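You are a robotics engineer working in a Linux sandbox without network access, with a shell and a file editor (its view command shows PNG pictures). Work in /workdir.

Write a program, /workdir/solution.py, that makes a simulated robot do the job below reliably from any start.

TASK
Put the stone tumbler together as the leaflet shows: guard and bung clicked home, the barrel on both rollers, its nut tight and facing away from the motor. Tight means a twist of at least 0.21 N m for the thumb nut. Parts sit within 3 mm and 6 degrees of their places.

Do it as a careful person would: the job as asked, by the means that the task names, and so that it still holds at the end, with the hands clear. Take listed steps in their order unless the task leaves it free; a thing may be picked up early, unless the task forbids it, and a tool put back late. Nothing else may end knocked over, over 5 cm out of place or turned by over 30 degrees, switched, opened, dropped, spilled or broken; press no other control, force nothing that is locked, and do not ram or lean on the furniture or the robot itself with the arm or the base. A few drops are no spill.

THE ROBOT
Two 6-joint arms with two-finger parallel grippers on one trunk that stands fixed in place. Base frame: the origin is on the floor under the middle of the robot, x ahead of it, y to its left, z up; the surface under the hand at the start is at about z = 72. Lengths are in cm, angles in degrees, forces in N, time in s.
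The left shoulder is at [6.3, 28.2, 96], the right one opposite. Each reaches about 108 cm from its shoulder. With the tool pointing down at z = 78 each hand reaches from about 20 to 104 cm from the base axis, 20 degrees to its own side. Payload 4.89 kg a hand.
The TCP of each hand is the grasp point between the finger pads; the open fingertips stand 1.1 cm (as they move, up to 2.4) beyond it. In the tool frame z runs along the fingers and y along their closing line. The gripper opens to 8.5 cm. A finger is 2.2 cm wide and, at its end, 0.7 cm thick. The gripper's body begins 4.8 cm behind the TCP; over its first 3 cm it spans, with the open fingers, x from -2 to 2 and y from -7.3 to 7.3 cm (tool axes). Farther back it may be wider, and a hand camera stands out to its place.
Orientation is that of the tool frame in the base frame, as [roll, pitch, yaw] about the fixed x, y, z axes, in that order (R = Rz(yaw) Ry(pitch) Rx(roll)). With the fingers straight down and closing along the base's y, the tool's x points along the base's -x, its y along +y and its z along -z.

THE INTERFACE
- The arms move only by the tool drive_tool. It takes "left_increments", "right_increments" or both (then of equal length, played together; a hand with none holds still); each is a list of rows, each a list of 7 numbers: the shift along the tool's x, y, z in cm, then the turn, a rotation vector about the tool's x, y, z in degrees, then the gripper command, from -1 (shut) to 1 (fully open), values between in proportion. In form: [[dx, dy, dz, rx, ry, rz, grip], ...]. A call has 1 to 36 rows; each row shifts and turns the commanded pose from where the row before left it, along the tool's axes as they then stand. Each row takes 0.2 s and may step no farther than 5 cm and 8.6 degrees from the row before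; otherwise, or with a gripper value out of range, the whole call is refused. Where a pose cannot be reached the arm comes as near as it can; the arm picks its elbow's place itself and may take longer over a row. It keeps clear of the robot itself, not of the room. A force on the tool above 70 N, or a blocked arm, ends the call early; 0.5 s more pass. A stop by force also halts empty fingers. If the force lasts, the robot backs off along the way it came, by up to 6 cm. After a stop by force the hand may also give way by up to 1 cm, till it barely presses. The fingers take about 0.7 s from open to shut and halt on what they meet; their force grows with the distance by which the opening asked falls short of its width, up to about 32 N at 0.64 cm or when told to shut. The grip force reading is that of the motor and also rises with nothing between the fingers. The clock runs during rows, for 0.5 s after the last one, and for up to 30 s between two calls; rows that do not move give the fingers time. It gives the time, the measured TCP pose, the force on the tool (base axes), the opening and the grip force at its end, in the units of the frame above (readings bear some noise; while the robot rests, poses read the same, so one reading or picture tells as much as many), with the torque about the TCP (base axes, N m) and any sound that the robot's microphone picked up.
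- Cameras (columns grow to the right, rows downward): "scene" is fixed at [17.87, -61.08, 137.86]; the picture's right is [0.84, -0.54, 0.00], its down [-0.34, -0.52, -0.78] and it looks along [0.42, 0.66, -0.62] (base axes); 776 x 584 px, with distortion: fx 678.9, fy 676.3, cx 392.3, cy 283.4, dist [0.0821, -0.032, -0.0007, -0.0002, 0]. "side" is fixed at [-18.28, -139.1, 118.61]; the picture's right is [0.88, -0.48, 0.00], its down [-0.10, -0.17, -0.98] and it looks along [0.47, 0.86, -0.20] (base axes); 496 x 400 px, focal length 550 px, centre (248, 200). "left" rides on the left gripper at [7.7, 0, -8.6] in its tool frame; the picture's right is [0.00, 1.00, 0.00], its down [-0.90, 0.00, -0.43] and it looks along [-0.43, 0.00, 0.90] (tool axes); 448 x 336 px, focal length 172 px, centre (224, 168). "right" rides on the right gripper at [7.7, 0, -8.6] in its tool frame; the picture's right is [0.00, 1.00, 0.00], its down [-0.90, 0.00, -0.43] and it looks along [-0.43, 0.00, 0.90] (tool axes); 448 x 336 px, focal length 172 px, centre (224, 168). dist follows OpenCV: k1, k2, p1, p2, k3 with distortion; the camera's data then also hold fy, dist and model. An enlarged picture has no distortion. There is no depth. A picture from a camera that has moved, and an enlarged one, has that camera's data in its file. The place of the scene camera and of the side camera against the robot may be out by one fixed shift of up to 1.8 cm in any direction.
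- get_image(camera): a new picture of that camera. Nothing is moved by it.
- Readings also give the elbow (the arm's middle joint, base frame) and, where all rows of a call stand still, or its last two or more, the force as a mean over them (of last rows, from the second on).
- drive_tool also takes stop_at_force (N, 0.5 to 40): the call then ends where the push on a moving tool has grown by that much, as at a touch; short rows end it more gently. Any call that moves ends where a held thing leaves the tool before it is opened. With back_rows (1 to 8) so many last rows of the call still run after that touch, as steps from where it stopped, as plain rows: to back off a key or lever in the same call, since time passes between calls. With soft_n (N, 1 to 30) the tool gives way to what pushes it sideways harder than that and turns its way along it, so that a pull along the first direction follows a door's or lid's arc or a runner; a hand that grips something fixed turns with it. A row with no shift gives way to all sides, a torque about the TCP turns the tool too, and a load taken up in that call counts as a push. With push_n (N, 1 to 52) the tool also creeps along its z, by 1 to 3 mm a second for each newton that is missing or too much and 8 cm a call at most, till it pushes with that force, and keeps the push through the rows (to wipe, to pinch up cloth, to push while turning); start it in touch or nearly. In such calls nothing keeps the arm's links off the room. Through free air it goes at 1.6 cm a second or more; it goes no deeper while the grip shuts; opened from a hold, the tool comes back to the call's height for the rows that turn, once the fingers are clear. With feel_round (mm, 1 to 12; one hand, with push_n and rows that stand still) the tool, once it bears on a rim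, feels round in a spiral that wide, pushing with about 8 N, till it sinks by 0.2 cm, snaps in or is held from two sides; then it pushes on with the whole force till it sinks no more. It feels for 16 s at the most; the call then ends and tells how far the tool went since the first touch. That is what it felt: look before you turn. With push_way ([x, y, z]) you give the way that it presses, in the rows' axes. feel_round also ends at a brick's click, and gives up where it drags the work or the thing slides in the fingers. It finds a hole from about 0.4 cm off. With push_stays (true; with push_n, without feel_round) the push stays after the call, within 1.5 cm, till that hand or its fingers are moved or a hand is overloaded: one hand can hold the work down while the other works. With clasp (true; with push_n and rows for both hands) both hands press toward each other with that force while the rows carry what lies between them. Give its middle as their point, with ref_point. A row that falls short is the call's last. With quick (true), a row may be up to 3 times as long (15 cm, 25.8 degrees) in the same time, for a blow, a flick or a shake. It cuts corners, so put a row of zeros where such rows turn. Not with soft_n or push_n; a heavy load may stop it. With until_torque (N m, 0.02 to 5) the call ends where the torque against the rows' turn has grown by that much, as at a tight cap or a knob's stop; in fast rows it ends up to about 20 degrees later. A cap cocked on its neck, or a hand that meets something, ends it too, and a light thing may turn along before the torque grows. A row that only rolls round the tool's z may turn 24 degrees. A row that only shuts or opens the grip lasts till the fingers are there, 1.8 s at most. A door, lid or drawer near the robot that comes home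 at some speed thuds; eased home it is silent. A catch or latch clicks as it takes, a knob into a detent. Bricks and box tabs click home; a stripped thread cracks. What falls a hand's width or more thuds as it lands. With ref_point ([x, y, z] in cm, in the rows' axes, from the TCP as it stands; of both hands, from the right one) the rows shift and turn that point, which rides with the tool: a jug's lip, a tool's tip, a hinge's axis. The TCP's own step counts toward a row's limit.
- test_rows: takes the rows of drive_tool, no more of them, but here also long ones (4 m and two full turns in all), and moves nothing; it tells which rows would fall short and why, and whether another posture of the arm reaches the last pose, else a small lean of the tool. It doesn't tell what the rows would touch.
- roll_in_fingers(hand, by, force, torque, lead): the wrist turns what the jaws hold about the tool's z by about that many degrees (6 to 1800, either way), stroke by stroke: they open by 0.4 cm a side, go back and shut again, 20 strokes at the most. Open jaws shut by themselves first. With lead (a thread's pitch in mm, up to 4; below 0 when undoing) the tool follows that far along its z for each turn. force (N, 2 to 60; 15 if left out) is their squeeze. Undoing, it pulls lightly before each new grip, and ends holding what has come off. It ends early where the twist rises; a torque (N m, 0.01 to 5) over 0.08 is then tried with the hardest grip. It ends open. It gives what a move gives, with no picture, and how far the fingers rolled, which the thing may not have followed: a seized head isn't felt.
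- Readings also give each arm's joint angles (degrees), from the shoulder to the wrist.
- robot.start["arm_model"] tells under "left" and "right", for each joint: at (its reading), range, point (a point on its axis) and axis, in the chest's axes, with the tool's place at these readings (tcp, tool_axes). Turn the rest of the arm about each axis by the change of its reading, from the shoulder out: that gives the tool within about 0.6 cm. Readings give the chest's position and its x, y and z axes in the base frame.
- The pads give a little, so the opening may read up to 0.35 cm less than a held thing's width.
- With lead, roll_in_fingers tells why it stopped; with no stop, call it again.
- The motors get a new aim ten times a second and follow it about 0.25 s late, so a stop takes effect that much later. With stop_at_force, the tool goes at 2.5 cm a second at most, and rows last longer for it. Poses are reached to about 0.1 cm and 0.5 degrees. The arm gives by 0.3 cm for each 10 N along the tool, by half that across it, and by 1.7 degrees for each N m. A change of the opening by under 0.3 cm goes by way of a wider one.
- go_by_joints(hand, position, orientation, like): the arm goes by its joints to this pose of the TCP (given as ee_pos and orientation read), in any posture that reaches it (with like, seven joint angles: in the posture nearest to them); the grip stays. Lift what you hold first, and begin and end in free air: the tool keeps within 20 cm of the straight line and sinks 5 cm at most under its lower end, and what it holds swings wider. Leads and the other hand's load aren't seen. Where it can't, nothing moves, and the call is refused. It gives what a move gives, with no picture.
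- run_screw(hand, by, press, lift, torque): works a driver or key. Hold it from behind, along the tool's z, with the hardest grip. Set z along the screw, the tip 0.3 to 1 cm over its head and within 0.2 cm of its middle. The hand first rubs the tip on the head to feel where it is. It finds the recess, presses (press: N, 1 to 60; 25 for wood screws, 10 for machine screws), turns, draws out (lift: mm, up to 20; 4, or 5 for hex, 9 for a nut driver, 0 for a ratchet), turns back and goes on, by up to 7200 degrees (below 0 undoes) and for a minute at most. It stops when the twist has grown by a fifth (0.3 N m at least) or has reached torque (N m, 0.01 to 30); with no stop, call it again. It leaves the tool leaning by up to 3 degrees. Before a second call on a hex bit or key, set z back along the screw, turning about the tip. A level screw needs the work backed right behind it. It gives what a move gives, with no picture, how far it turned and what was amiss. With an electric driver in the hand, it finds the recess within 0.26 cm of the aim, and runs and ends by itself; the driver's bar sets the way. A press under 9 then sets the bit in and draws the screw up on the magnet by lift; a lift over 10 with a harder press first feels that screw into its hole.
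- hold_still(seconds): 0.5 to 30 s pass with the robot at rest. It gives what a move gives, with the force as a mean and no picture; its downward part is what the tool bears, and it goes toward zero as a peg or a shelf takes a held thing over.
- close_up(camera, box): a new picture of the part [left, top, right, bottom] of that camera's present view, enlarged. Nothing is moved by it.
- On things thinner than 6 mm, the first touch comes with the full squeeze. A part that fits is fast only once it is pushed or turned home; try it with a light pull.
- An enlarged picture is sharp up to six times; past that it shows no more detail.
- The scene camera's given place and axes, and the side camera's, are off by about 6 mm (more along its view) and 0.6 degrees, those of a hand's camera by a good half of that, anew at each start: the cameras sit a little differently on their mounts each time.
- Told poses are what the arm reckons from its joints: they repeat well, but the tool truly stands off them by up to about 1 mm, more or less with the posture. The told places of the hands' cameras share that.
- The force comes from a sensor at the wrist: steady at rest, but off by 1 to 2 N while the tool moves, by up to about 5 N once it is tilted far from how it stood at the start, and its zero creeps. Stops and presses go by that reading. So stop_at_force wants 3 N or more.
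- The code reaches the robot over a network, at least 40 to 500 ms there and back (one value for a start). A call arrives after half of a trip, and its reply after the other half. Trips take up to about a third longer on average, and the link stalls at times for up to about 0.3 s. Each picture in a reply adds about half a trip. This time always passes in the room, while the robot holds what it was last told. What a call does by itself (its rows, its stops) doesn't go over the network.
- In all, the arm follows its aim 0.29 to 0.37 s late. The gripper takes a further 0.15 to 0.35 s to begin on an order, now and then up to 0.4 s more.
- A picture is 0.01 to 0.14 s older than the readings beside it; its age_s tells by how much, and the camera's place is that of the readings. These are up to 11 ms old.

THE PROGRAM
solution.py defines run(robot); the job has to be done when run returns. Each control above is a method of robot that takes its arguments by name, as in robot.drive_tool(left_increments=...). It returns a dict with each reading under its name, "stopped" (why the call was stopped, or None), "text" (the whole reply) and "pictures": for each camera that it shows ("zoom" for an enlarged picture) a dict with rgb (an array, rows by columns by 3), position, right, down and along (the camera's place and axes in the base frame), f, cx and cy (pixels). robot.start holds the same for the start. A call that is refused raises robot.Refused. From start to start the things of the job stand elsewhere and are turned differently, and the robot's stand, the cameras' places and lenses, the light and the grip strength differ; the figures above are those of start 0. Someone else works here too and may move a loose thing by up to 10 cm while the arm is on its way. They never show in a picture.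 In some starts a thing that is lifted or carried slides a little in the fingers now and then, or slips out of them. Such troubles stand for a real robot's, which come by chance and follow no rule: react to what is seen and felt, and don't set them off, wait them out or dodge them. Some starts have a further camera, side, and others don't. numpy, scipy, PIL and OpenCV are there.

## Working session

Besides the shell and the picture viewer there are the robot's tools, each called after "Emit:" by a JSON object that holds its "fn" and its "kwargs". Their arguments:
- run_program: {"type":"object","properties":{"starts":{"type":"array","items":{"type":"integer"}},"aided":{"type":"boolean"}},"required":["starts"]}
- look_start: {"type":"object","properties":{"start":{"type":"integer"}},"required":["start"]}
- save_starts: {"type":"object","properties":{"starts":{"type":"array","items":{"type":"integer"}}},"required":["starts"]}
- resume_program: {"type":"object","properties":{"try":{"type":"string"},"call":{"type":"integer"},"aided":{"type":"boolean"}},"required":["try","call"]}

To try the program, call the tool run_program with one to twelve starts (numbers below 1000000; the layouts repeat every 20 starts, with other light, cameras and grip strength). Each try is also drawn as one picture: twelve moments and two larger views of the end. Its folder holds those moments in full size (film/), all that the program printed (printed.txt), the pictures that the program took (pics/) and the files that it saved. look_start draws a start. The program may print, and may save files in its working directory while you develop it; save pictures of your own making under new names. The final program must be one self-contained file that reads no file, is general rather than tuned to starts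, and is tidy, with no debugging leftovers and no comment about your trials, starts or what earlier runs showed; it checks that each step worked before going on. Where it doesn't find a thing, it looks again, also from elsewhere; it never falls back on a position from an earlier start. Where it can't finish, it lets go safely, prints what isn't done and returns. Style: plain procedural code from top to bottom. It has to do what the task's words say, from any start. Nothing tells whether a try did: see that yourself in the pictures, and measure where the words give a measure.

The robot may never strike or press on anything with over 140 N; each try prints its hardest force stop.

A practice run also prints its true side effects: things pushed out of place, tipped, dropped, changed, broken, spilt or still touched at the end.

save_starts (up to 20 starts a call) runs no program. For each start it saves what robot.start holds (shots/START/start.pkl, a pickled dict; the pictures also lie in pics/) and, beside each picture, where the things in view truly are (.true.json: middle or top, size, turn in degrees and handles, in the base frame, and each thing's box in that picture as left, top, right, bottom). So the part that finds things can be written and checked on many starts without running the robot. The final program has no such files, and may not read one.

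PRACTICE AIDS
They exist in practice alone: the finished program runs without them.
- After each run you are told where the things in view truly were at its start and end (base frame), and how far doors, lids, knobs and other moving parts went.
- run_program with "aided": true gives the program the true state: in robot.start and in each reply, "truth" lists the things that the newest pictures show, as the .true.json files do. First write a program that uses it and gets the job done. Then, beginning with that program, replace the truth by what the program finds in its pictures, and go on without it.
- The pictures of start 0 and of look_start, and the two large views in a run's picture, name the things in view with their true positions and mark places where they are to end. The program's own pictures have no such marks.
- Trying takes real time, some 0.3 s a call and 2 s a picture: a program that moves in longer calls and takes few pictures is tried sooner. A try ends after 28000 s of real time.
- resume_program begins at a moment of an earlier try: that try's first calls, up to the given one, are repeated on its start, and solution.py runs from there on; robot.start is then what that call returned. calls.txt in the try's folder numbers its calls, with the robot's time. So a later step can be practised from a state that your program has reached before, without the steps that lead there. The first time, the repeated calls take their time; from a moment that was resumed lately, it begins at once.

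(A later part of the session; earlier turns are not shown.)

```bash
cd /workdir; cat w/src/h_level.py
```

```text
# ---------------------------------------------------------------- the parts that go on from the side

LEVEL = np.array([[0.0, 1, 0], [0, 0, 1], [1, 0, 0]])       # fingers toward the motor, camera up
THREAD_PITCH = 0.125
STROKE = 120
TIGHT = 0.21                                                # N m


def wrist_bend(frame):
    """How far the right wrist is from straight when the level hand is at the barrel's mouth."""
    pose = compose(frame, (vec(0, -8, BARREL_Z), LEVEL))
    return wrapped(heading(pose[1][:, 2]) - 90 - arm_at("right", pose)["bearing"])


def swung_frame(angle):
    pivot = vec(0, -9, 0)
    return compose(frame_for("left"), (pivot - turn(z=angle) @ pivot, turn(z=angle)))


def swing_frame():
    """A straight wrist cannot work level, so the frame is turned a little by its motor till the wrist is bent."""
    most = 22 - heading(state["poses"]["frame"][1][:, 0])
    if wrist_bend(state["poses"]["frame"]) > 4 or most < 4:
        return
    angle = next((angle for angle in np.arange(0, most) if wrist_bend(swung_frame(angle)) > 8.5), most)
    for name in loose_parts_by(FRAME, swung_frame(angle), 1):
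        put_aside(name)
    grip = compose(frame_for("left"), (vec(3.4, 11, 7.0 + fingertip(6.0)), DOWN))
    set_opening("left", 8.0)
    travel("left", shifted(grip, 5 * UP))
    if feel_to("left", grip, 5.0, 0.4) > 0.4:
        raise Trouble("the fingers do not go round the motor")
    set_opening("left", 0)
    in_hand = compose(inverse(tool("left")), frame_for("left"))
    feel_to("left", compose(swung_frame(angle), inverse(in_hand)), 30.0, 0.3)
    note("swung", angle, opening("left"), force("left"), vec(*state["readings"]["left_moment"]))
    position, rotation = compose(tool("left"), in_hand)
    move_frame((vec(*position[:2], state["table"]["left"]), turn(z=heading(rotation[:, 0]))))
    let_go("left", 8.0)
    if not locate_frame(1.5, 6):
        raise Trouble("the frame is not to be made out")
    note("bend", wrist_bend(state["poses"]["frame"]))


def turning_place():
    """Where the right hand turns between down and level: high up and well before the barrel."""
    return placed(state["poses"]["frame"], vec(-3, -24, 23))


def level_tool(point, roll=0.0):
    """The level tool pose that has the held part's underside at a point."""
    name, (position, axes) = state["held"]["right"]
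    if angle_between(axes[:, 2], -UP) > 4:
        raise Trouble(f"the {name} has swung in the fingers")
    rotation = state["poses"]["frame"][1] @ LEVEL @ turn(z=roll)
    return point - rotation @ position, rotation


def go_level(pose):
    """Turns the right hand level and lowers it to a pose, where the left arm need not mind it."""
    travel("right", (turning_place(), DOWN))
    state["level"] = True
    move("right", (turning_place(), pose[1]), pace=3.0)
    move("right", (vec(*pose[0][:2], turning_place()[2]), pose[1]), pose, pace=2.5, exact=True)
    state["parked"].add("right")


def leave_level():
    position, rotation = tool("right")
    move("right", (vec(*position[:2], turning_place()[2]), rotation), (turning_place(), rotation))
    move("right", (turning_place(), DOWN))
    state["parked"].discard("right")
    state["level"] = False


def sight_level(name, expected):
    """Measures a part on the rollers with the right camera. Tells how far along the barrel it is from where expected."""
    form, others = FORMS[name], screens(name)
    view = look("right", placed(expected, form["middle"]), form["radius"] + 0.5)
    pose, _ = search(form, [expected], grid(0.1, *0.3 * expected[1].T[:2], expected[1][:, 2]), view, 0.1, others)
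    pose, share = fit(form, pose, [view], [0.3, 0.3, 0.3, 0, 0, 0], others=others)
    note("sight", name, local(expected, pose[0]), share, show=(form, pose, view))
    if share < 0.55:
        raise Trouble(f"the {name} is not where it should be")
    state["poses"][name] = pose
    return local(expected, pose[0])[2]


def barrel_from_above(lift=0.0):
    """How far the barrel lies from its place, toward the motor, as the left camera sees it."""
    middle = placed(place_of("barrel"), BARREL["middle"])
    travel("left", viewpoint("left", middle, 28, state["poses"]["frame"][1] @ DOWN, 25))
    view, others = look("left", middle, 10.5), screens("barrel")
    sight_frame(view, 0)
    place = shifted(place_of("barrel"), lift * UP)
    pose, _ = search(BARREL, [place], grid(0.1, 0.3 * place[1][:, 0], 1.2 * place[1][:, 2]), view, 0.1, others)
    pose, share = fit(BARREL, pose, [view], [0.3, 0.3, 0.2, 1, 0, 1], others=others)
    note("barrel from above", local(place, pose[0]), share, show=(BARREL, pose, view))
    if share < 0.5:
        raise Trouble("the barrel is not to be made out from above")
    return -local(place, placed(pose, BARREL["middle"]))[2] + BARREL["middle"][2]


def fit_barrel(name):
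    """Lays the barrel on the rollers, and takes it up again for as long as it lies off its place."""
    swing_frame()
    fetch(name, ["right"])
    place = place_of(name, "right")
    go_level(ahead(shifted(level_tool(place[0]), 3.0 * UP), -2.5))
    measure_held("right")
    move("right", shifted(level_tool(place[0]), 0.8 * UP), exact=True)
    off = barrel_from_above(0.8)
    del state["held"]["right"]
    for _ in range(4):
        move("right", ahead(tool("right"), -off - 0.03), exact=True)
        feel_to("right", shifted(tool("right"), -1.3 * UP), 3.5, 0.08)
        note("lowered", tool("right")[0] - place[0])
        set_opening("right", 2.6)
        off = barrel_from_above()
        if abs(off) < 0.18:
            back_off("right", 9)
            sight_level(name, place)
            finish_level()
            return
        set_opening("right", 0)
        move("right", shifted(tool("right"), 0.5 * UP), pace=0.3)
    raise Trouble("the barrel does not lie in its place")


def hold_barrel():
    """Pinches the barrel just above its widest with the left fingertips; pressing it down would wedge the rollers apart."""
    pose = compose(frame_for("left"), (vec(0, BARREL_Y - 4.4, BARREL_Z + 1.2 + fingertip(8.5)), turn(z=-90) @ DOWN))
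    set_opening("left", 8.5)
    travel("left", shifted(pose, 1.2 * UP), exact=True)
    state["steadying"] = True
    feel_to("left", shifted(pose, -0.9 * UP), 3.0, 0.06)
    note("touch", tool("left")[0] - pose[0], force("left"), opening("left"))
    set_opening("left", 7.9)
    note("holding", tool("left")[0] - pose[0], force("left"), opening("left"), state["readings"]["left_finger_force"])


def release_barrel():
    state["steadying"] = False
    let_go("left", 8.5, 5)


def on_barrel(name):
    """Where a part ends: the bung goes by the barrel, and the others by the bung's stud."""
    under = "barrel" if name == "bung" else "bung"
    return ahead(state["poses"][under], PLACES[under][0][1] - PLACES[name][0][1])


def line_up_level(name):
    """Fetches a part, has the barrel held and brings the part before it. Gives the tool pose that has it home."""
    fetch(name, ["right"])
    go_level(ahead(shifted(level_tool(on_barrel(name)[0]), 0.3 * UP), -11))
    hold_barrel()
    measure_held("right")
    if name == "bung":
        sight_level("barrel", state["poses"]["barrel"])
    home = level_tool(on_barrel(name)[0])
    move("right", ahead(shifted(home, 0.3 * UP), -4.8), exact=True)
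    return home


def finish_level():
    if state["steadying"]:
        release_barrel()
    park("left")
    leave_level()


def press_on(name, home, press):
    """Presses a part on, and grips it anew for as long as the picture shows it short of its place."""
    for _ in range(3):
        if not press(home):
            break
        grip, held = tool("right"), state["held"]["right"]
        let_go("right", opening("right") + 2.2, 5)
        out = sight_level(name, on_barrel(name))
        if out < 0.45:
            finish_level()
            return out
        move("right", grip, exact=True)
        set_opening("right", 0)
        state["held"]["right"], home = held, ahead(grip, out)
    raise Trouble(f"the {name} does not go all the way on")


def fit_bung(name):
    home = line_up_level(name)
    move("right", ahead(shifted(home, 0.3 * UP), -1.6), ahead(home, -1.4), exact=True)
    press_on(name, home, lambda home: click_home("right", home))


def fit_lid(name):
    """The lid's rim barely clears the end blocks, so it passes over them a little high."""
    home = line_up_level(name)
    feel_to("right", ahead(shifted(home, 0.3 * UP), -1.65), 3.5, 0.2)
    note("passed", local(home, tool("right")[0]))
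    feel_to("right", ahead(home, -short_of("right", home)), 3.5, 0.05)
    note("centred", local(home, tool("right")[0]))
    shift = press_on(name, home, lambda home: feel_home("right", home, 8, 0.08, spiral=2))
    state["poses"]["bung"] = ahead(state["poses"]["bung"], shift)


def start_nut():
    """Sets the nut on the stud and turns it, about its own axis, till the thread has taken it."""
    for _ in range(3):
        home, axis = level_tool(on_barrel("nut")[0], -STROKE / 2), state["held"]["right"][1][0]
        move("right", ahead(home, -4), ahead(home, -1.5), exact=True)
        feel_to("right", home, 3.5, 0.06)
        note("entered", local(home, tool("right")[0]), axis)
        drive("right", [np.r_[axis - turn(z=5) @ axis, 0, 0, 5]] * (STROKE // 5), push_n=4)
        note("turned", local(home, tool("right")[0]), force("right"), vec(*state["readings"]["right_joint angles"]).round())
        if holds_fast("right"):
            return
        back_off("right", 4)
        move("right", ahead(level_tool(on_barrel("nut")[0]), -9))
        measure_held("right")
    raise Trouble("the nut does not take on the thread")


def rolled():
    return turn_between(state["poses"]["frame"][1] @ LEVEL, tool("right")[1])[2]


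def roll(angle, pace, **options):
    count = max(1, int(np.ceil(abs(angle) / pace)))
    return drive("right", still(1) + [vec(0, 0, 0, 0, 0, angle / count)] * count + still(3), **options)


def screw_down():
    """Turns the nut on stroke by stroke till it is tight. Between strokes the hand gives way to the nut's side push."""
    shift = state["held"].pop("right")[1][0] - vec(0, 0, 0.45 + fingertip(2.9))
    seated, twists = False, []
    for _ in range(30):
        loaded = force("right")
        set_opening("right", 4.4)
        push, unloaded = (loaded - force("right")) @ tool("right")[1], twist("right")
        shift += np.r_[np.clip(0.015 * push[:2], -0.08, 0.08), THREAD_PITCH * (rolled() + STROKE / 2) / 360]
        note("stroke", push, shift, unloaded, rolled(), vec(*state["readings"]["right_joint angles"]).round()[4:], force("left"), opening("left"))
        drive("right", [np.r_[shift, 0, 0, 0]])
        shift = np.zeros(3)
        roll(-STROKE / 2 - rolled(), 24)
        set_grip("right", 0)
        seated = seated or "torque" in str(roll(STROKE, 15, until_torque=0.1))
        if seated:
            set_opening("left", 0)
        while seated and rolled() < STROKE / 2:
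            roll(3, 3)
            twists.append(unloaded - twist("right"))
            note("  twist", twists[-1], rolled(), opening("right"), force("left"))
            if twists[-1] > TIGHT + 0.08 or sum(each > TIGHT + 0.02 for each in twists) >= 6:
                print(f"The nut is tightened to {max(twists):.2f} N m.")
                return
    raise Trouble("the nut does not come tight")


def centre_barrel():
    """Moves the barrel by its nut back to its place, should the work have shifted it. The arm gives by about 0.1 cm."""
    for _ in range(5):
        off = barrel_from_above()
        if abs(off) < 0.09:
            break
        set_opening("right", 0)
        drive("right", [vec(0, 0, -(off + np.copysign(0.08, off)) / 6, 0, 0, 0)] * 6 + still(2))
        set_opening("right", 4.4)
    if abs(off) > 0.25:
        raise Trouble("the barrel does not stay in its place")


def fit_nut(name):
    line_up_level(name)
    start_nut()
    screw_down()
    set_opening("right", 4.4)
    roll(-rolled(), 15)
    release_barrel()
    centre_barrel()
    back_off("right", 5)
    if sight_level(name, place_of(name, "right")) > 0.45:
        raise Trouble("the nut is not all the way on")
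    finish_level()
```

```bash
cd /workdir; cat w/src/e_finding.py
```

```text
# ---------------------------------------------------------------- finding things

# A colour is given against the table's, as bounds on the logarithms of red over green, green over blue and green.
WOOD = (-0.06, 0.15), (-0.06, 0.25), (-1.2, 0.6)
DARK = (-0.3, -0.07), (-0.3, -0.07), (-2, -0.3)
# Each thing's colour, with the height and the radius of the patch that has it.
PATCHES = {"frame": (((-2, -0.28), (-2, -0.2), (-2, 2)), 3.0, 6.5),
           "barrel": (((0.28, 2), (-0.4, 0.22), (-3, 1)), 5.0, 4.0),
           "guard": (((0.15, 2), (0.26, 2), (-2, 2)), 3.5, 2.0),
           "lid": (((-0.3, -0.08), (-0.3, -0.08), (0.2, 2)), 1.2, 3.8),
           "nut": (((-0.15, 0.3), (0.3, 2), (-1, 2)), 1.2, 1.3),
           "bung": (DARK, 1.0, 3.4),
           **dict.fromkeys(ROLLERS, (DARK, 2.5, 1.0)),
           **dict.fromkeys(BLOCKS, (((-0.24, -0.055), (-0.16, 0.08), (-0.4, 2)), 1.6, 1.1))}
# The ways in which each part may rest, the usual one first, with the span of yaws to try.
# What looks alike end for end has both ways listed, so that each is tried on its own.
ON_SIDE, ON_FACE = ([(turn(*way * axis), 180) for way in (90, -90)] for axis in (EYE[1], EYE[0]))
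RESTS = {"barrel": [(EYE, 1), *ON_SIDE], "lid": [(EYE, 1), (turn(y=180), 1)],
         "bung": [(EYE, 1), (turn(y=145.4), 360), (turn(y=180), 1)], "nut": [(EYE, 1), *ON_SIDE, (turn(y=180), 1)],
         "guard": [(rotation, 360) for rotation in (EYE, turn(x=90), turn(x=-90), turn(y=90), turn(y=-90))],
         **dict.fromkeys(ROLLERS, ON_SIDE[:1]),
         **dict.fromkeys(BLOCKS, [(EYE, 180), *ON_FACE, *ON_SIDE, (turn(x=180), 180)])}
CELL = 0.4
GROUND = np.dstack(np.meshgrid(np.arange(18, 116, CELL), np.arange(-60, 76, CELL), TABLE_Z, indexing="ij"))


def tints(view):
    logs = np.log(cv2.GaussianBlur(view["rgb"].astype(np.float32), (0, 0), 1.0) + 4)
    return np.dstack([logs[..., 0] - logs[..., 1], logs[..., 1] - logs[..., 2], logs[..., 1]])


def coloured(view, bounds):
    """Marks the pixels whose colour lies within the bounds."""
    low, high = np.array(bounds).T + state["table_tint"][view["hand"]]
    found = tints(view)
    return ((found > low) & (found < high)).all(2).astype(np.float32)


def screens(*but):
    """All known things, as what may hide something."""
    return [(FORMS[name]["solids"], pose) for name, pose in state["poses"].items() if name not in but]


def colour_map(bounds, height, views, others=()):
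    """For each cell of the ground, the share of the views that show the colour at a height, off the other things."""
    ground = GROUND + height * UP
    votes, looks = np.zeros((2, *ground.shape[:2]), np.float32)
    for view in views:
        pixels, eye = project(view, ground), camera(view)[0]
        shown = ((pixels > 0) & (pixels < vec(*view["rgb"].shape[1::-1]) - 1)).all(2)
        shown[shown] = ~hidden(finger_solids(view["opening"]), local(view["tool"], ground[shown]),
                               local(view["tool"], eye), -0.3)
        suits = shown & (sample(coloured(view, bounds), pixels) > 0.5)
        behind = eye + (ground - eye) * (eye[2] - TABLE_Z) / (eye[2] - TABLE_Z - height)
        for solids, where in others:
            suits[suits] = ~hidden(solids, local(where, behind[suits]), local(where, eye), -0.4)
        weight = shown / np.sum((ground - eye) ** 2, 2) ** 3
        votes, looks = votes + suits * weight, looks + weight
    return (votes / np.maximum(looks, 1e-20)).astype(np.float32)


def by_socket(points, within):
    """Which of the points lie over or by a socket. The sockets look much like blocks."""
    return np.linalg.norm(local(state["poses"]["frame"], points)[..., None, :2] - SOCKETS, axis=-1).min(-1) < within


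def likely_places(name, views, may_be_on=("cradle",)):
    """The places whose colour suits a thing and that no other known thing explains, the best first."""
    bounds, height, radius = PATCHES[name]
    disc = cv2.getStructuringElement(cv2.MORPH_ELLIPSE, (2 * round(radius / CELL) + 1,) * 2).astype(np.float32)
    scores = cv2.filter2D(colour_map(bounds, height, views, screens(name, *may_be_on)), -1, disc / disc.sum())
    if name in ROLLERS:
        scores = scores * cv2.GaussianBlur(scores, (0, 0), 4 / CELL) * 4
    corner = state["poses"]["walls"][0]
    scores *= (GROUND[..., 0] > state["table_edge"] + 1) & (GROUND[..., :2] < corner[:2] - 2).all(2)
    scores = cv2.GaussianBlur(scores, (0, 0), 1.5) * np.clip((GROUND[..., 1] + 62) / 18, 0, 1)
    if name in BLOCKS:
        scores = np.where(by_socket(GROUND, 2.5), np.minimum(scores, 0.2), scores)
    places = []
    while scores.max() > 0.15 and len(places) < 8:
        places.append(GROUND[np.unravel_index(scores.argmax(), scores.shape)])
        scores[np.linalg.norm(GROUND - places[-1], axis=2) < max(3.0, 1.8 * radius)] = 0
    return places


def find_walls(views):
    """The table ends where its colour does; ahead and to the left there are walls."""
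    wood = colour_map(WOOD, 0, views)
    xs, ys = GROUND[:, 0, 0], GROUND[0, :, 1]
    ahead = wood[:, (ys > -50) & (ys < 50)].mean(1) > 0.25
    aside = wood[(xs > 40) & (xs < 80)].mean(0) > 0.5
    state["poses"]["walls"] = vec(xs[ahead].max(), ys[aside].max(), TABLE_Z), EYE
    state["table_edge"] = xs[ahead].min()


def find_leaflet(views):
    """The leaflet stands behind the frame; its front edge and sides are where the table's colour ends."""
    guess = state["poses"]["frame"][0] + vec(16, 0, 0)
    view = min(views, key=lambda view: np.linalg.norm(project(view, guess) - vec(*view["rgb"].shape[1::-1]) / 2))
    wood = cv2.GaussianBlur(cv2.morphologyEx(coloured(view, WOOD), cv2.MORPH_OPEN, np.ones((5, 5))), (0, 0), 1.0)
    poses = [(guess, turn(z=angle) @ turn(y=LEAFLET_LEAN)) for angle in range(-8, 9)]
    pose, score = search(LEAFLET, poses, grid(0.4, vec(8, 0, 0), vec(0, 18, 0)), dict(view, tones=np.dstack([wood] * 3)), 0.4)
    note("leaflet", pose[0], heading(pose[1][:, 1]) - 90, score)
    if score > 0.25:
        state["poses"]["leaflet"] = pose


def overview():
    """Pictures of the whole table from above."""
    views = []
    stations = [(42, 114, 0), (58, 113, -3), (72, 110, -10)]
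    for hand, y, row in (("right", -32, stations), ("left", 0, stations), ("left", 32, stations[::-1])):
        for x, z, lean in row:
            travel(hand, (vec(x, y, z), turn(y=lean) @ DOWN))
            height, width = state["wide_view"][hand]["rgb"].shape[:2]
            box = [round(0.19 * width), 0, round(0.81 * width), round(0.62 * height)]
            views.append(as_view(hand, state["robot"].close_up(camera=hand, box=box)["pictures"]["zoom"]))
    return views


def vantage(hand, target, distance, yaw, lean):
    """A tool pose in reach from which the camera sees a target, turned as little as may be from the yaw; or None."""
    for more in (0, 30, -30, 60, -60, 90, -90, 135, -135):
        pose = viewpoint(hand, target, distance, turn(z=yaw + more) @ turn(y=lean) @ DOWN, 11)
        if reaches(hand, pose) and clearance(placed(pose, hand_skin(opening(hand)))) > 1.5 and can_go(hand, pose):
            return pose
    return None


def hover(place, distance, hands=HANDS):
    """Brings a camera over a place, and tells whose it is."""
    for hand in sorted(hands, key=lambda hand: (hand == "left") == (place[1] < -8)):
        for lean in (0, -15, -30):
            pose = vantage(hand, place, distance, 0, lean)
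            if pose:
                travel(hand, pose)
                return hand
    return None


def frame_for(hand):
    """The frame's pose, at the table's height as this arm reckons it."""
    position, rotation = state["poses"]["frame"]
    return vec(*position[:2], state["table"][hand]), rotation


def move_frame(pose):
    """Sets the frame's pose, and carries along the parts that sit in it."""
    state["poses"]["frame"] = pose
    for name in state["fitted"]:
        state["poses"][name] = compose(pose, PLACES[name])


def locate_frame(slack, spin):
    """Measures the frame with its blocks from above, within a shift and a turn of where it was. Tells whether it is there."""
    middle = placed(state["poses"]["frame"], vec(0, ROLLER_Y, RIM_Z))
    hand = hover(middle, 28 + slack)
    if hand is None:
        return False
    spots = [PLACES[name][0] for name in BLOCKS if name in state["fitted"]]
    form = shape(FRAME["solids"] + [solid + np.repeat(spot, 2) for spot in spots for solid in BLOCK["solids"]],
                 [FRAME["edges"]] + [BLOCK["edges"] + np.r_[spot, 0, 0, 0] for spot in spots])
    frame, others, view = frame_for(hand), screens("frame", *BLOCKS), look(hand, middle, 9.5 + slack)
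    step = 0.08 + 0.025 * slack
    poses = [(frame[0], turn(z=angle) @ frame[1]) for angle in np.arange(-spin, spin, 8 * step)]
    pose, _ = search(form, poses, grid(step, slack * EYE[0], slack * EYE[1]), view, step, others)
    pose, share = fit(form, pose, [view], [1, 1, slack > 2, 0, 0, 3], others=others, reach=0.3)
    note("frame located", pose[0] - frame[0], turn_between(frame[1], pose[1]), share, show=(form, pose, view))
    if share > 0.45:
        move_frame((vec(*pose[0][:2], frame[0][2]), pose[1]))
    return share > 0.45


def find_frame(views):
    for place in likely_places("frame", views, state["fitted"])[:3]:
        move_frame((place + vec(0, 4, 0), EYE))
        if locate_frame(5.0, 24):
            return True
    return False


def calibrate(hand):
    """Measures how the hand's camera really sits, and where the frame is for this arm, from the sockets."""
    frame = state["poses"]["frame"]
    far, middle, near = (placed(frame, vec(0, y, RIM_Z)) for y in (SOCKETS[0][1], ROLLER_Y, SOCKETS[2][1]))
    views, marks = [], []
    for target, radius, distance, yaw, lean in ((middle, 10.5, 28, 0, 0), (far, 5.5, 19, 0, 0), (near, 5.5, 18, 0, 0),
                                                (near, 5.5, 18, 90, 0), (near, 5.5, 24, 40, -28),
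                                                (near, 5.5, 18, -90, 0), (near, 5.5, 22, -60, 28)):
        pose = vantage(hand, target, distance, yaw, lean)
        if pose is None:
            continue
        travel(hand, pose)
        view = look(hand, target, radius)
        heights = [shifted(frame, shift) for shift in grid(0.3, 1.5 * UP)]
        pose, _ = search(FRAME, heights, grid(0.1, vec(2, 0, 0), vec(0, 2, 0)), view, 0.1)
        pose, share = fit(FRAME, pose, [view], [1, 1, 1, 0.5, 0.5, 1], reach=0.2)
        note("calibration view", pose[0] - frame[0], share)
        if share > 0.5:
            points, pixels, _ = visible_edges(FRAME, pose, view)
            views.append(view)
            marks.append((local(pose, points), pixels))
    if len(views) < 4:
        raise Trouble(f"the {hand} camera does not make out the sockets")

    def misses(x):
        state["mount_error"][hand] = x[:3], turn(*x[3:6])
        pose = frame[0] + x[6:9], turn(z=x[9]) @ frame[1]
        return np.concatenate([(project(view, placed(pose, points)) - pixels).ravel() / pixels_per_cm(view, near)
                               for view, (points, pixels) in zip(views, marks)] + [0.1 * x[:6]])

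    x = least_squares(misses, np.zeros(10)).x
    misses(x)
    pose, share = fit(FRAME, (frame[0] + x[6:9], turn(z=x[9]) @ frame[1]), views, [1, 1, 1, 0, 0, 3],
                      reach=0.2, mount_leeway=[0.5] * 6)
    note("calibrated", hand, pose[0], heading(pose[1][:, 0]), share, state["mount_error"][hand][0])
    state["poses"]["frame"], state["table"][hand] = pose, pose[0][2]


def sight_frame(view, slack):
    """Corrects the frame's place by the sockets that a view shows. Tells whether the view bears that place out."""
    frame, others = frame_for(view["hand"]), screens("frame")
    if len(visible_edges(FRAME, frame, view, others)[0]) < 30:
        return True
    starts = frame, search(FRAME, [frame], grid(0.05, slack * EYE[0], slack * EYE[1]), view, 0.05, others)[0]
    near, far = (fit(FRAME, start, [view], [0.2, 0.2, 0, 0, 0, 0], others=others) for start in starts)
    pose, share = far if far[1] > near[1] + 0.08 else near
    note("frame", pose[0] - frame[0], share, show=(FRAME, pose, view))
    if share > 0.5:
        state["poses"]["frame"] = pose
    return share > 0.35


def resting_poses(form, rest, place):
    """The poses, for all yaws, in which a shape rests in one way with its middle over a place."""
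    rotation, span = rest
    origin = -vec(*(rotation @ form["middle"])[:2], (form["skin"] @ rotation[2]).min())
    return [(place + turn(z=yaw) @ origin, turn(z=yaw) @ rotation) for yaw in np.arange(0, span, min(6, 18 / form["radius"]))]


def outline_of(name):
    """Both rollers are matched without the gear, and the bung with the faint edge that tells its underside."""
    return {**FORMS, "geared roller": PLAIN, "bung": BUNG_WITH_PLUG}[name]


def levelled(axis):
    """The orientation of a round part that lies along an axis, with its y level and its x downward."""
    level = np.cross(UP, axis) / np.linalg.norm(np.cross(UP, axis))
    return np.c_[np.cross(level, axis), level, axis]


def as_roller(name, pose, views):
    """A roller's pose with any gear at +z, or None if it is the other roller."""
    ends = [(pose[0], levelled(way * pose[1][:, 2])) for way in (1, -1)]
    shares = [fit(GEAR, end, views, [0.05] * 3 + [0] * 3)[1] for end in ends]
    note("gear", vec(*shares))
    return ends[np.argmax(shares)] if (max(shares) > 0.28) == (name == "geared roller") else None


def match(name, view, poses, slack):
    """The pose of a part that lies about as one of the poses has it, or None if the picture does not show that."""
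    form, others = outline_of(name), screens(name, "cradle")
    step = 0.08 + 0.04 * slack
    pose, score = search(form, poses, grid(step, slack * EYE[0], slack * EYE[1]), view, step, others)
    turns = name in BLOCKS + ["guard"] or abs(pose[1][2, 2]) < 0.95
    pose, share = fit(form, pose, [view], [1, 1, 0.03, 0, 0, 5 * turns], others=others)
    note("match", name, pose[0], wrapped(heading(pose[1][:, 1]) - 90), score, share, show=(form, pose, view))
    return pose if score > 0.12 and share > 0.55 else None


def match_anyhow(name, views, place, slack):
    """The pose that suits two views best, for a part that may have toppled, lean or lie on something; and how well."""
    form, others = outline_of(name), screens(name, "cradle", "frame")
    step = 0.08 + 0.04 * slack
    leans = grid(2, vec(0, 30, 0)) if name in ROLLERS else grid(10, vec(30, 0, 0), vec(0, 30, 0))
    ray = camera(views[0])[0] - place - PATCHES[name][1] * UP
    ray /= ray[2]
    by_frame = distance_to(FRAME["solids"], local(state["poses"]["frame"], place[None]))[0] < 4
    options = []
    for rest, lift in product(RESTS[name], (0, DECK_Z, 5.6, 9.5) if by_frame else (0, 2.0)):
        poses = resting_poses(form, rest, place + lift * ray)
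        flat, _ = search(form, poses, grid(step, slack * EYE[0], slack * EYE[1]), views[0], step)
        if lift in (0, DECK_Z):
            pose, share = fit(form, flat, views, [1, 1, 0.03, 0, 0, 5 * (rest[1] > 1)], others=others)
            options.append((share, share, pose))
        middle, yaw = placed(flat, form["middle"]), flat[1] @ rest[0].T
        tilts = [yaw @ turn(*lean) @ yaw.T for lean in leans]
        leaning = [(middle + tilt @ (flat[0] - middle), tilt @ flat[1]) for tilt in tilts]
        for starts in (leaning, search(form, leaning, grid(step, EYE[0], EYE[1]), views[0], step)[:1]):
            pose, _ = search(form, starts, np.outer(np.arange(-min(lift, 2), 3, step), ray), views[-1], step)
            pose, _ = fit(form, pose, views, [1, 1, 1, 10, 10, 10], others=others, reach=0.5)
            pose, share = fit(form, pose, views, [1, 1, 1, 10, 10, 10], others=others)
            sunk = place[2] - placed(pose, form["skin"])[:, 2].min()
            options.append((share - 0.08 - max(sunk - 0.4, 0), share, pose))
    _, share, pose = max(options, key=lambda option: option[0])
    note("anyhow", name, placed(pose, form["middle"]), angle_between(pose[1][:, 2], UP), vec(share), show=(form, pose, views[0]))
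    note("  second", show=(form, pose, views[-1]))
    if name not in BLOCKS + ["guard"] and abs(pose[1][2, 2]) < 0.97:
        pose = pose[0], levelled(pose[1][:, 2])
    return pose, share


def still_there(hand, name, slack):
    """Measures a part again where it was. Tells whether it is still there."""
    view = look(hand, middle_of(name), FORMS[name]["radius"] + slack)
    pose = match(name, view, [state["poses"][name]], slack)
    state["poses"][name] = pose or state["poses"][name]
    return bool(pose)


def middle_of_patch(name, view, place):
    """The middle of the patch of a part's colour that lies nearest to a place."""
    cells = GROUND[colour_map(*PATCHES[name][:2], [view], screens(name, "cradle", "frame")) > 0.5]
    for radius in (1.5, 1, 1, 1):
        near = cells[np.linalg.norm(cells - place, axis=1) < radius * FORMS[name]["radius"]]
        place = near.mean(0) if len(near) else place
    return place


def find(name, views):
    """Finds a part that stands as usual, at one of the likely places that the views show."""
    form, slack = outline_of(name), 4.0 if name in ROLLERS else 2.0
    for place in likely_places(name, views):
        hand = hover(place, 28 + form["radius"])
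        if hand is None:
            continue
        place = vec(*place[:2], state["table"][hand])
        view = look(hand, place + PATCHES[name][1] * UP, form["radius"] + slack + 0.5)
        pose = match(name, view, resting_poses(form, RESTS[name][0], place + (name in ROLLERS) * CRADLE_LIFT * UP), slack)
        pose = as_roller(name, pose, [view]) if pose and name in ROLLERS else pose
        if pose:
            state["poses"][name] = pose
            return


def examine(name, place):
    """Looks at a place from two sides for a part that may lie anyhow. Gives how sure that is, and the pose."""
    form, slack = outline_of(name), 4.0 if name in ROLLERS else 2.0
    hand = hover(place, 28 + form["radius"])
    if hand is None:
        return 0.0, None
    place = vec(*middle_of_patch(name, look(hand, place, form["radius"] + 8), place)[:2], state["table"][hand])
    middle = place + PATCHES[name][1] * UP
    views = [look(hand, middle, form["radius"] + slack + 1.5)]
    behind_motor = local(state["poses"]["frame"], place)[1] > 11
    aside = vantage(hand, middle + 3 * UP, 26 + form["radius"], -70 if behind_motor else 70, -20)
    if aside:
        travel(hand, aside)
        views.append(look(hand, middle + 3 * UP, form["radius"] + slack + 3))
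    pose, share = match_anyhow(name, views, place, slack)
    if name in BLOCKS:
        share -= 0.14 if by_socket(placed(pose, form["middle"]), 1.5) else 0.08
    pose = as_roller(name, pose, views) if name in ROLLERS else pose
    return (share if pose else 0.0), pose


def places_to_search(name, last):
    """The likely places round where a part last was, and then those on the whole table."""
    hand = last and hover(vec(*last[0][:2], TABLE_Z), 36)
    if hand:
        yield from likely_places(name, [look(hand, vec(*last[0][:2], TABLE_Z), 18)], ("cradle", "frame"))
    yield from likely_places(name, overview(), ("cradle", "frame"))


def look_for(name):
    """Looks for a part again, however it lies. A doubtful match counts only if there is no better one."""
    best = 0.58, None
    for place in places_to_search(name, state["poses"].pop(name, None)):
        best = max(best, examine(name, place), key=lambda found: found[0])
        if best[0] > 0.66:
            break
    if best[1] is None:
        raise Trouble(f"the {name} is not to be seen")
    state["poses"][name] = best[1]


def survey():
    """Finds the table, the frame, the leaflet and the parts, and calibrates both cameras."""
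    views = overview()
    for hand in HANDS:
        seen = np.vstack([tints(view).reshape(-1, 3)[::7] for view in views if view["hand"] == hand])
        state["table_tint"][hand] = np.median(seen, axis=0)
    find_walls(views)
    if not find_frame(views) and not find_frame(overview()):
        raise Trouble("the frame is not to be seen")
    find_leaflet(views)
    for hand in HANDS[::-1]:
        calibrate(hand)
    for name in PARTS:
        find(name, views)
    if all(name in state["poses"] for name in ROLLERS):
        (first, axes), (second, _) = (state["poses"][name] for name in ROLLERS)
        state["poses"]["cradle"] = vec(*(first + second)[:2] / 2, TABLE_Z), turn(z=heading(axes[:, 1]))
```

```bash
cd /workdir; cat w/src/d_vision.py; for s in 200 201 203 204 205 207; do echo "-- $s"; grep -h "While\|GAVE\|Stopped" runs/048_start$s/log.txt | grep -v ": dropped" | cut -c1-150; done
```

```text
# ---------------------------------------------------------------- pictures

def as_view(hand, picture):
    axes = Rotation.from_matrix(np.array([picture["right"], picture["down"], picture["along"]]).T).as_matrix()
    tones = cv2.GaussianBlur(np.sqrt(picture["rgb"].astype(np.float32) / 255), (0, 0), 0.9)
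    return {"hand": hand, "rgb": picture["rgb"], "tones": tones, "told": (vec(*picture["position"]), axes),
            "f": picture["f"], "centre": vec(picture["cx"], picture["cy"]) - 0.5,
            "tool": tool(hand), "opening": opening(hand)}


def camera(view):
    """The camera's pose, with the measured error of its mount."""
    return compose(view["told"], state["mount_error"][view["hand"]])


def project(view, points):
    seen = local(camera(view), points)
    return view["centre"] + view["f"] * seen[..., :2] / np.maximum(seen[..., 2:], 0.1)


def look(hand, centre, radius):
    """An enlarged picture of a ball round a point."""
    wide = dict(state["wide_view"][hand], told=compose(tool(hand), state["mount"][hand]))
    height, width = wide["rgb"].shape[:2]
    around = np.vstack([EYE, -EYE]) @ camera(wide)[1].T
    pixels = project(wide, centre + radius * around)
    low, high = pixels.min(0), pixels.max(0)
    zoom = np.clip(min(vec(width, height) / (high - low)), 1.05, 6.0)
    half = vec(width, height) / zoom / 2
    middle = np.clip((low + high) / 2, half, vec(width, height) - half)
    box = [int(round(value)) for value in (*(middle - half), *(middle + half))]
    return as_view(hand, state["robot"].close_up(camera=hand, box=box)["pictures"]["zoom"])


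def viewpoint(hand, target, distance, rotation, aside=0.0):
    """The tool pose that has the target at a distance, so many degrees from the camera's axis, away from the fingers."""
    eye, axes = state["mount"][hand]
    return target - rotation @ (eye + distance * axes @ turn(x=aside)[:, 2]), rotation


def visible_edges(form, pose, view, others=()):
    """The edge points that a view shows: their places, pixels and normals in the picture."""
    eye = camera(view)[0]
    own_eye = local(pose, eye)
    edges = [form["edges"]]
    for radius, z0, z1 in form["outlines"]:
        spread = np.arccos(min(1.0, radius / max(np.hypot(*own_eye[:2]), 1e-6)))
        for a in np.arctan2(own_eye[1], own_eye[0]) + vec(-spread, spread)[:2 if spread > 0.5 else 0]:
            x, y = radius * np.cos(a), radius * np.sin(a)
            edges.append(line((x, y, z0), (x, y, z1), 6 + int(2 * (z1 - z0))))
    edges = np.vstack(edges)
    points = pose[0] + edges[:, :3] @ pose[1].T
    pixels = project(view, points)
    along = project(view, points + 0.01 * edges[:, 3:] @ pose[1].T) - pixels
    length = np.linalg.norm(along, axis=1)
    height, width = view["rgb"].shape[:2]
    shown = (pixels > 3).all(1) & (pixels < (width - 4, height - 4)).all(1) & (length > 0.25 * np.median(length))
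    for solids, where in [(form["solids"], pose), (finger_solids(view["opening"]), view["tool"]), *others]:
        shown &= ~hidden(solids, local(where, points), local(where, eye))
    return points[shown], pixels[shown], along[shown][:, ::-1] * (1, -1) / length[shown, None]


def pixels_per_cm(view, point):
    return view["f"] / max(local(camera(view), point)[2], 1.0)


def sample(image, pixels):
    pixels = pixels.astype(np.float32)
    return cv2.remap(image, pixels[..., 0], pixels[..., 1], cv2.INTER_LINEAR, borderMode=cv2.BORDER_REPLICATE)


def edge_offsets(view, pixels, normals, reach):
    """How far along its normal the picture's edge lies from each pixel, and how clear it is (0 to 1)."""
    steps = np.arange(-reach - 1, reach + 1.01, 0.5)
    across = pixels[:, None] + steps[None, :, None] * normals[:, None]
    sideways = (normals[:, ::-1] * (1, -1))[:, None]
    profile = sum(sample(view["tones"], across + k * sideways) for k in (-2, -1, 0, 1, 2)) / 5
    slope = np.linalg.norm(profile[:, 2:] - profile[:, :-2], axis=2)
    before, here, after = slope[:, :-2], slope[:, 1:-1], slope[:, 2:]
    steps = steps[2:-2]
    merit = np.minimum(here, 0.08) * np.exp(-0.5 * (steps / (0.6 * reach)) ** 2) * ((here >= before) & (here > after))
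    best = np.arange(len(pixels)), merit.argmax(1)
    bend = np.minimum(before[best] - 2 * here[best] + after[best], -1e-9)
    offsets = steps[best[1]] + np.clip(0.25 * (before[best] - after[best]) / bend, -0.5, 0.5)
    return offsets, np.clip((here[best] - 0.008) / 0.025, 0, 1) * (merit[best] > 0)


def search(form, poses, shifts, view, step, others=()):
    """Of all poses and shifts, the pose whose edges agree best with the picture's, and its score."""
    dx, dy = (cv2.Sobel(view["tones"], cv2.CV_32F, *order, scale=1 / 8) for order in ((1, 0), (0, 1)))
    xx, yy, xy = (dx * dx).sum(2), (dy * dy).sum(2), (dx * dy).sum(2)
    field = np.dstack([xx - yy, 2 * xy]) / (xx + yy + 0.025 ** 2)[..., None]
    field = cv2.GaussianBlur(field, (0, 0), max(0.5, 0.5 * step * pixels_per_cm(view, poses[0][0])))
    field[[0, -1]] = field[:, [0, -1]] = 0
    form, best = dict(form, edges=np.vstack([form["edges"], *form["grain"]])), (poses[0], -1.0)
    for pose in poses:
        points, _, normals = visible_edges(form, pose, view, others)
        if len(points) < 12:
            continue
        wanted = np.c_[normals[:, 0] ** 2 - normals[:, 1] ** 2, 2 * normals[:, 0] * normals[:, 1]]
        scores = (sample(field, project(view, points[None] + shifts[:, None])) * wanted).sum(2).mean(1)
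        if scores.max() > best[1]:
            best = shifted(pose, shifts[scores.argmax()]), float(scores.max())
    return best


def grid(step, *spans):
    """Shifts on a grid; each span is the vector out to which it goes, both ways."""
    shifts = np.zeros((1, 3))
    for span in spans:
        count = int(np.ceil(np.linalg.norm(span) / step))
        shifts = (shifts[:, None] + np.linspace(-1, 1, 2 * count + 1)[None, :, None] * span).reshape(-1, 3)
    return shifts


def fit(form, pose, views, leeway, axes=EYE, reach=0.25, others=(), mount_leeway=None):
    """Fits a shape's edges to the pictures. Gives the pose and the share of edge points that agree; crowded ones count as one.

    leeway is how far the pose is expected to be off: three shifts and three turns, in the given axes.
    With mount_leeway the error of the camera's mount is fitted too.
    """
    hand = views[0]["hand"]
    stiffness = 1 / np.maximum(np.r_[leeway, mount_leeway or np.zeros(6)], 1e-6) ** 2
    total = np.zeros(12)
    for narrowing in (1, 1, 0.7, 0.5, 0.5, 0.35, 0.35, 0.35):
        slopes, gaps, weights, scales, cells = [], [], [], [], []
        for view in views:
            points, pixels, normals = visible_edges(form, pose, view, others)
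            if len(points) == 0:
                continue
            eye, lens = camera(view)
            seen = (points - eye) @ lens
            zoom = view["f"] / seen[:, 2]
            offsets, clear = edge_offsets(view, pixels, normals, max(2.5, reach * narrowing * np.median(zoom)))
            pull = np.c_[normals, -(normals * seen[:, :2]).sum(1) / seen[:, 2]]
            world = pull @ lens.T
            slopes.append(np.c_[world @ axes, np.radians(np.cross(points - pose[0], world)) @ axes,
                                -pull, -np.radians(np.cross(seen, pull))])
            gaps.append(offsets / zoom)
            weights.append(clear)
            scales.append(np.maximum(0.25 * reach * narrowing, 0.7 / zoom))
            cells.append(np.round(pixels * 8 / np.median(zoom)) @ (1, 1e3) + 1e6 * len(cells))
        if sum(map(len, gaps)) < 12:
            return pose, 0.0
        slopes, gaps, weights, scales, cells = map(np.concatenate, (slopes, gaps, weights, scales, cells))
        change = np.zeros(12)
        for _ in range(5):
            trust = weights / (1 + ((gaps - slopes @ change) / scales) ** 2) / (5 * scales) ** 2
            change = np.linalg.solve(slopes.T @ (slopes * trust[:, None]) + np.diag(stiffness),
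                                     slopes.T @ (trust * gaps) - stiffness * total)
        total += change
        pose = pose[0] + axes @ change[:3], turn(*axes @ change[3:6]) @ pose[1]
        if mount_leeway:
            state["mount_error"][hand] = compose(state["mount_error"][hand], (change[6:9], turn(*change[9:])))
    agrees = (weights > 0.3) & (abs(gaps - slopes @ change) < np.maximum(0.045, 1.5 * scales))
    _, cell, crowds = np.unique(cells, return_inverse=True, return_counts=True)
    return pose, float(np.average(agrees, weights=1 / crowds[cell]))
-- 200
-- 201
While fitting the block 1: the block 1 slipped out of the fingers.
While withdrawing: the nut slipped out of the fingers.
-- 203
While fitting the geared roller: there is no room to grip the geared roller.
-- 204
While fitting the block 3: the block 3 slipped out of the fingers.
While fitting the lid: the lid slipped out of the fingers.
-- 205
-- 207
```

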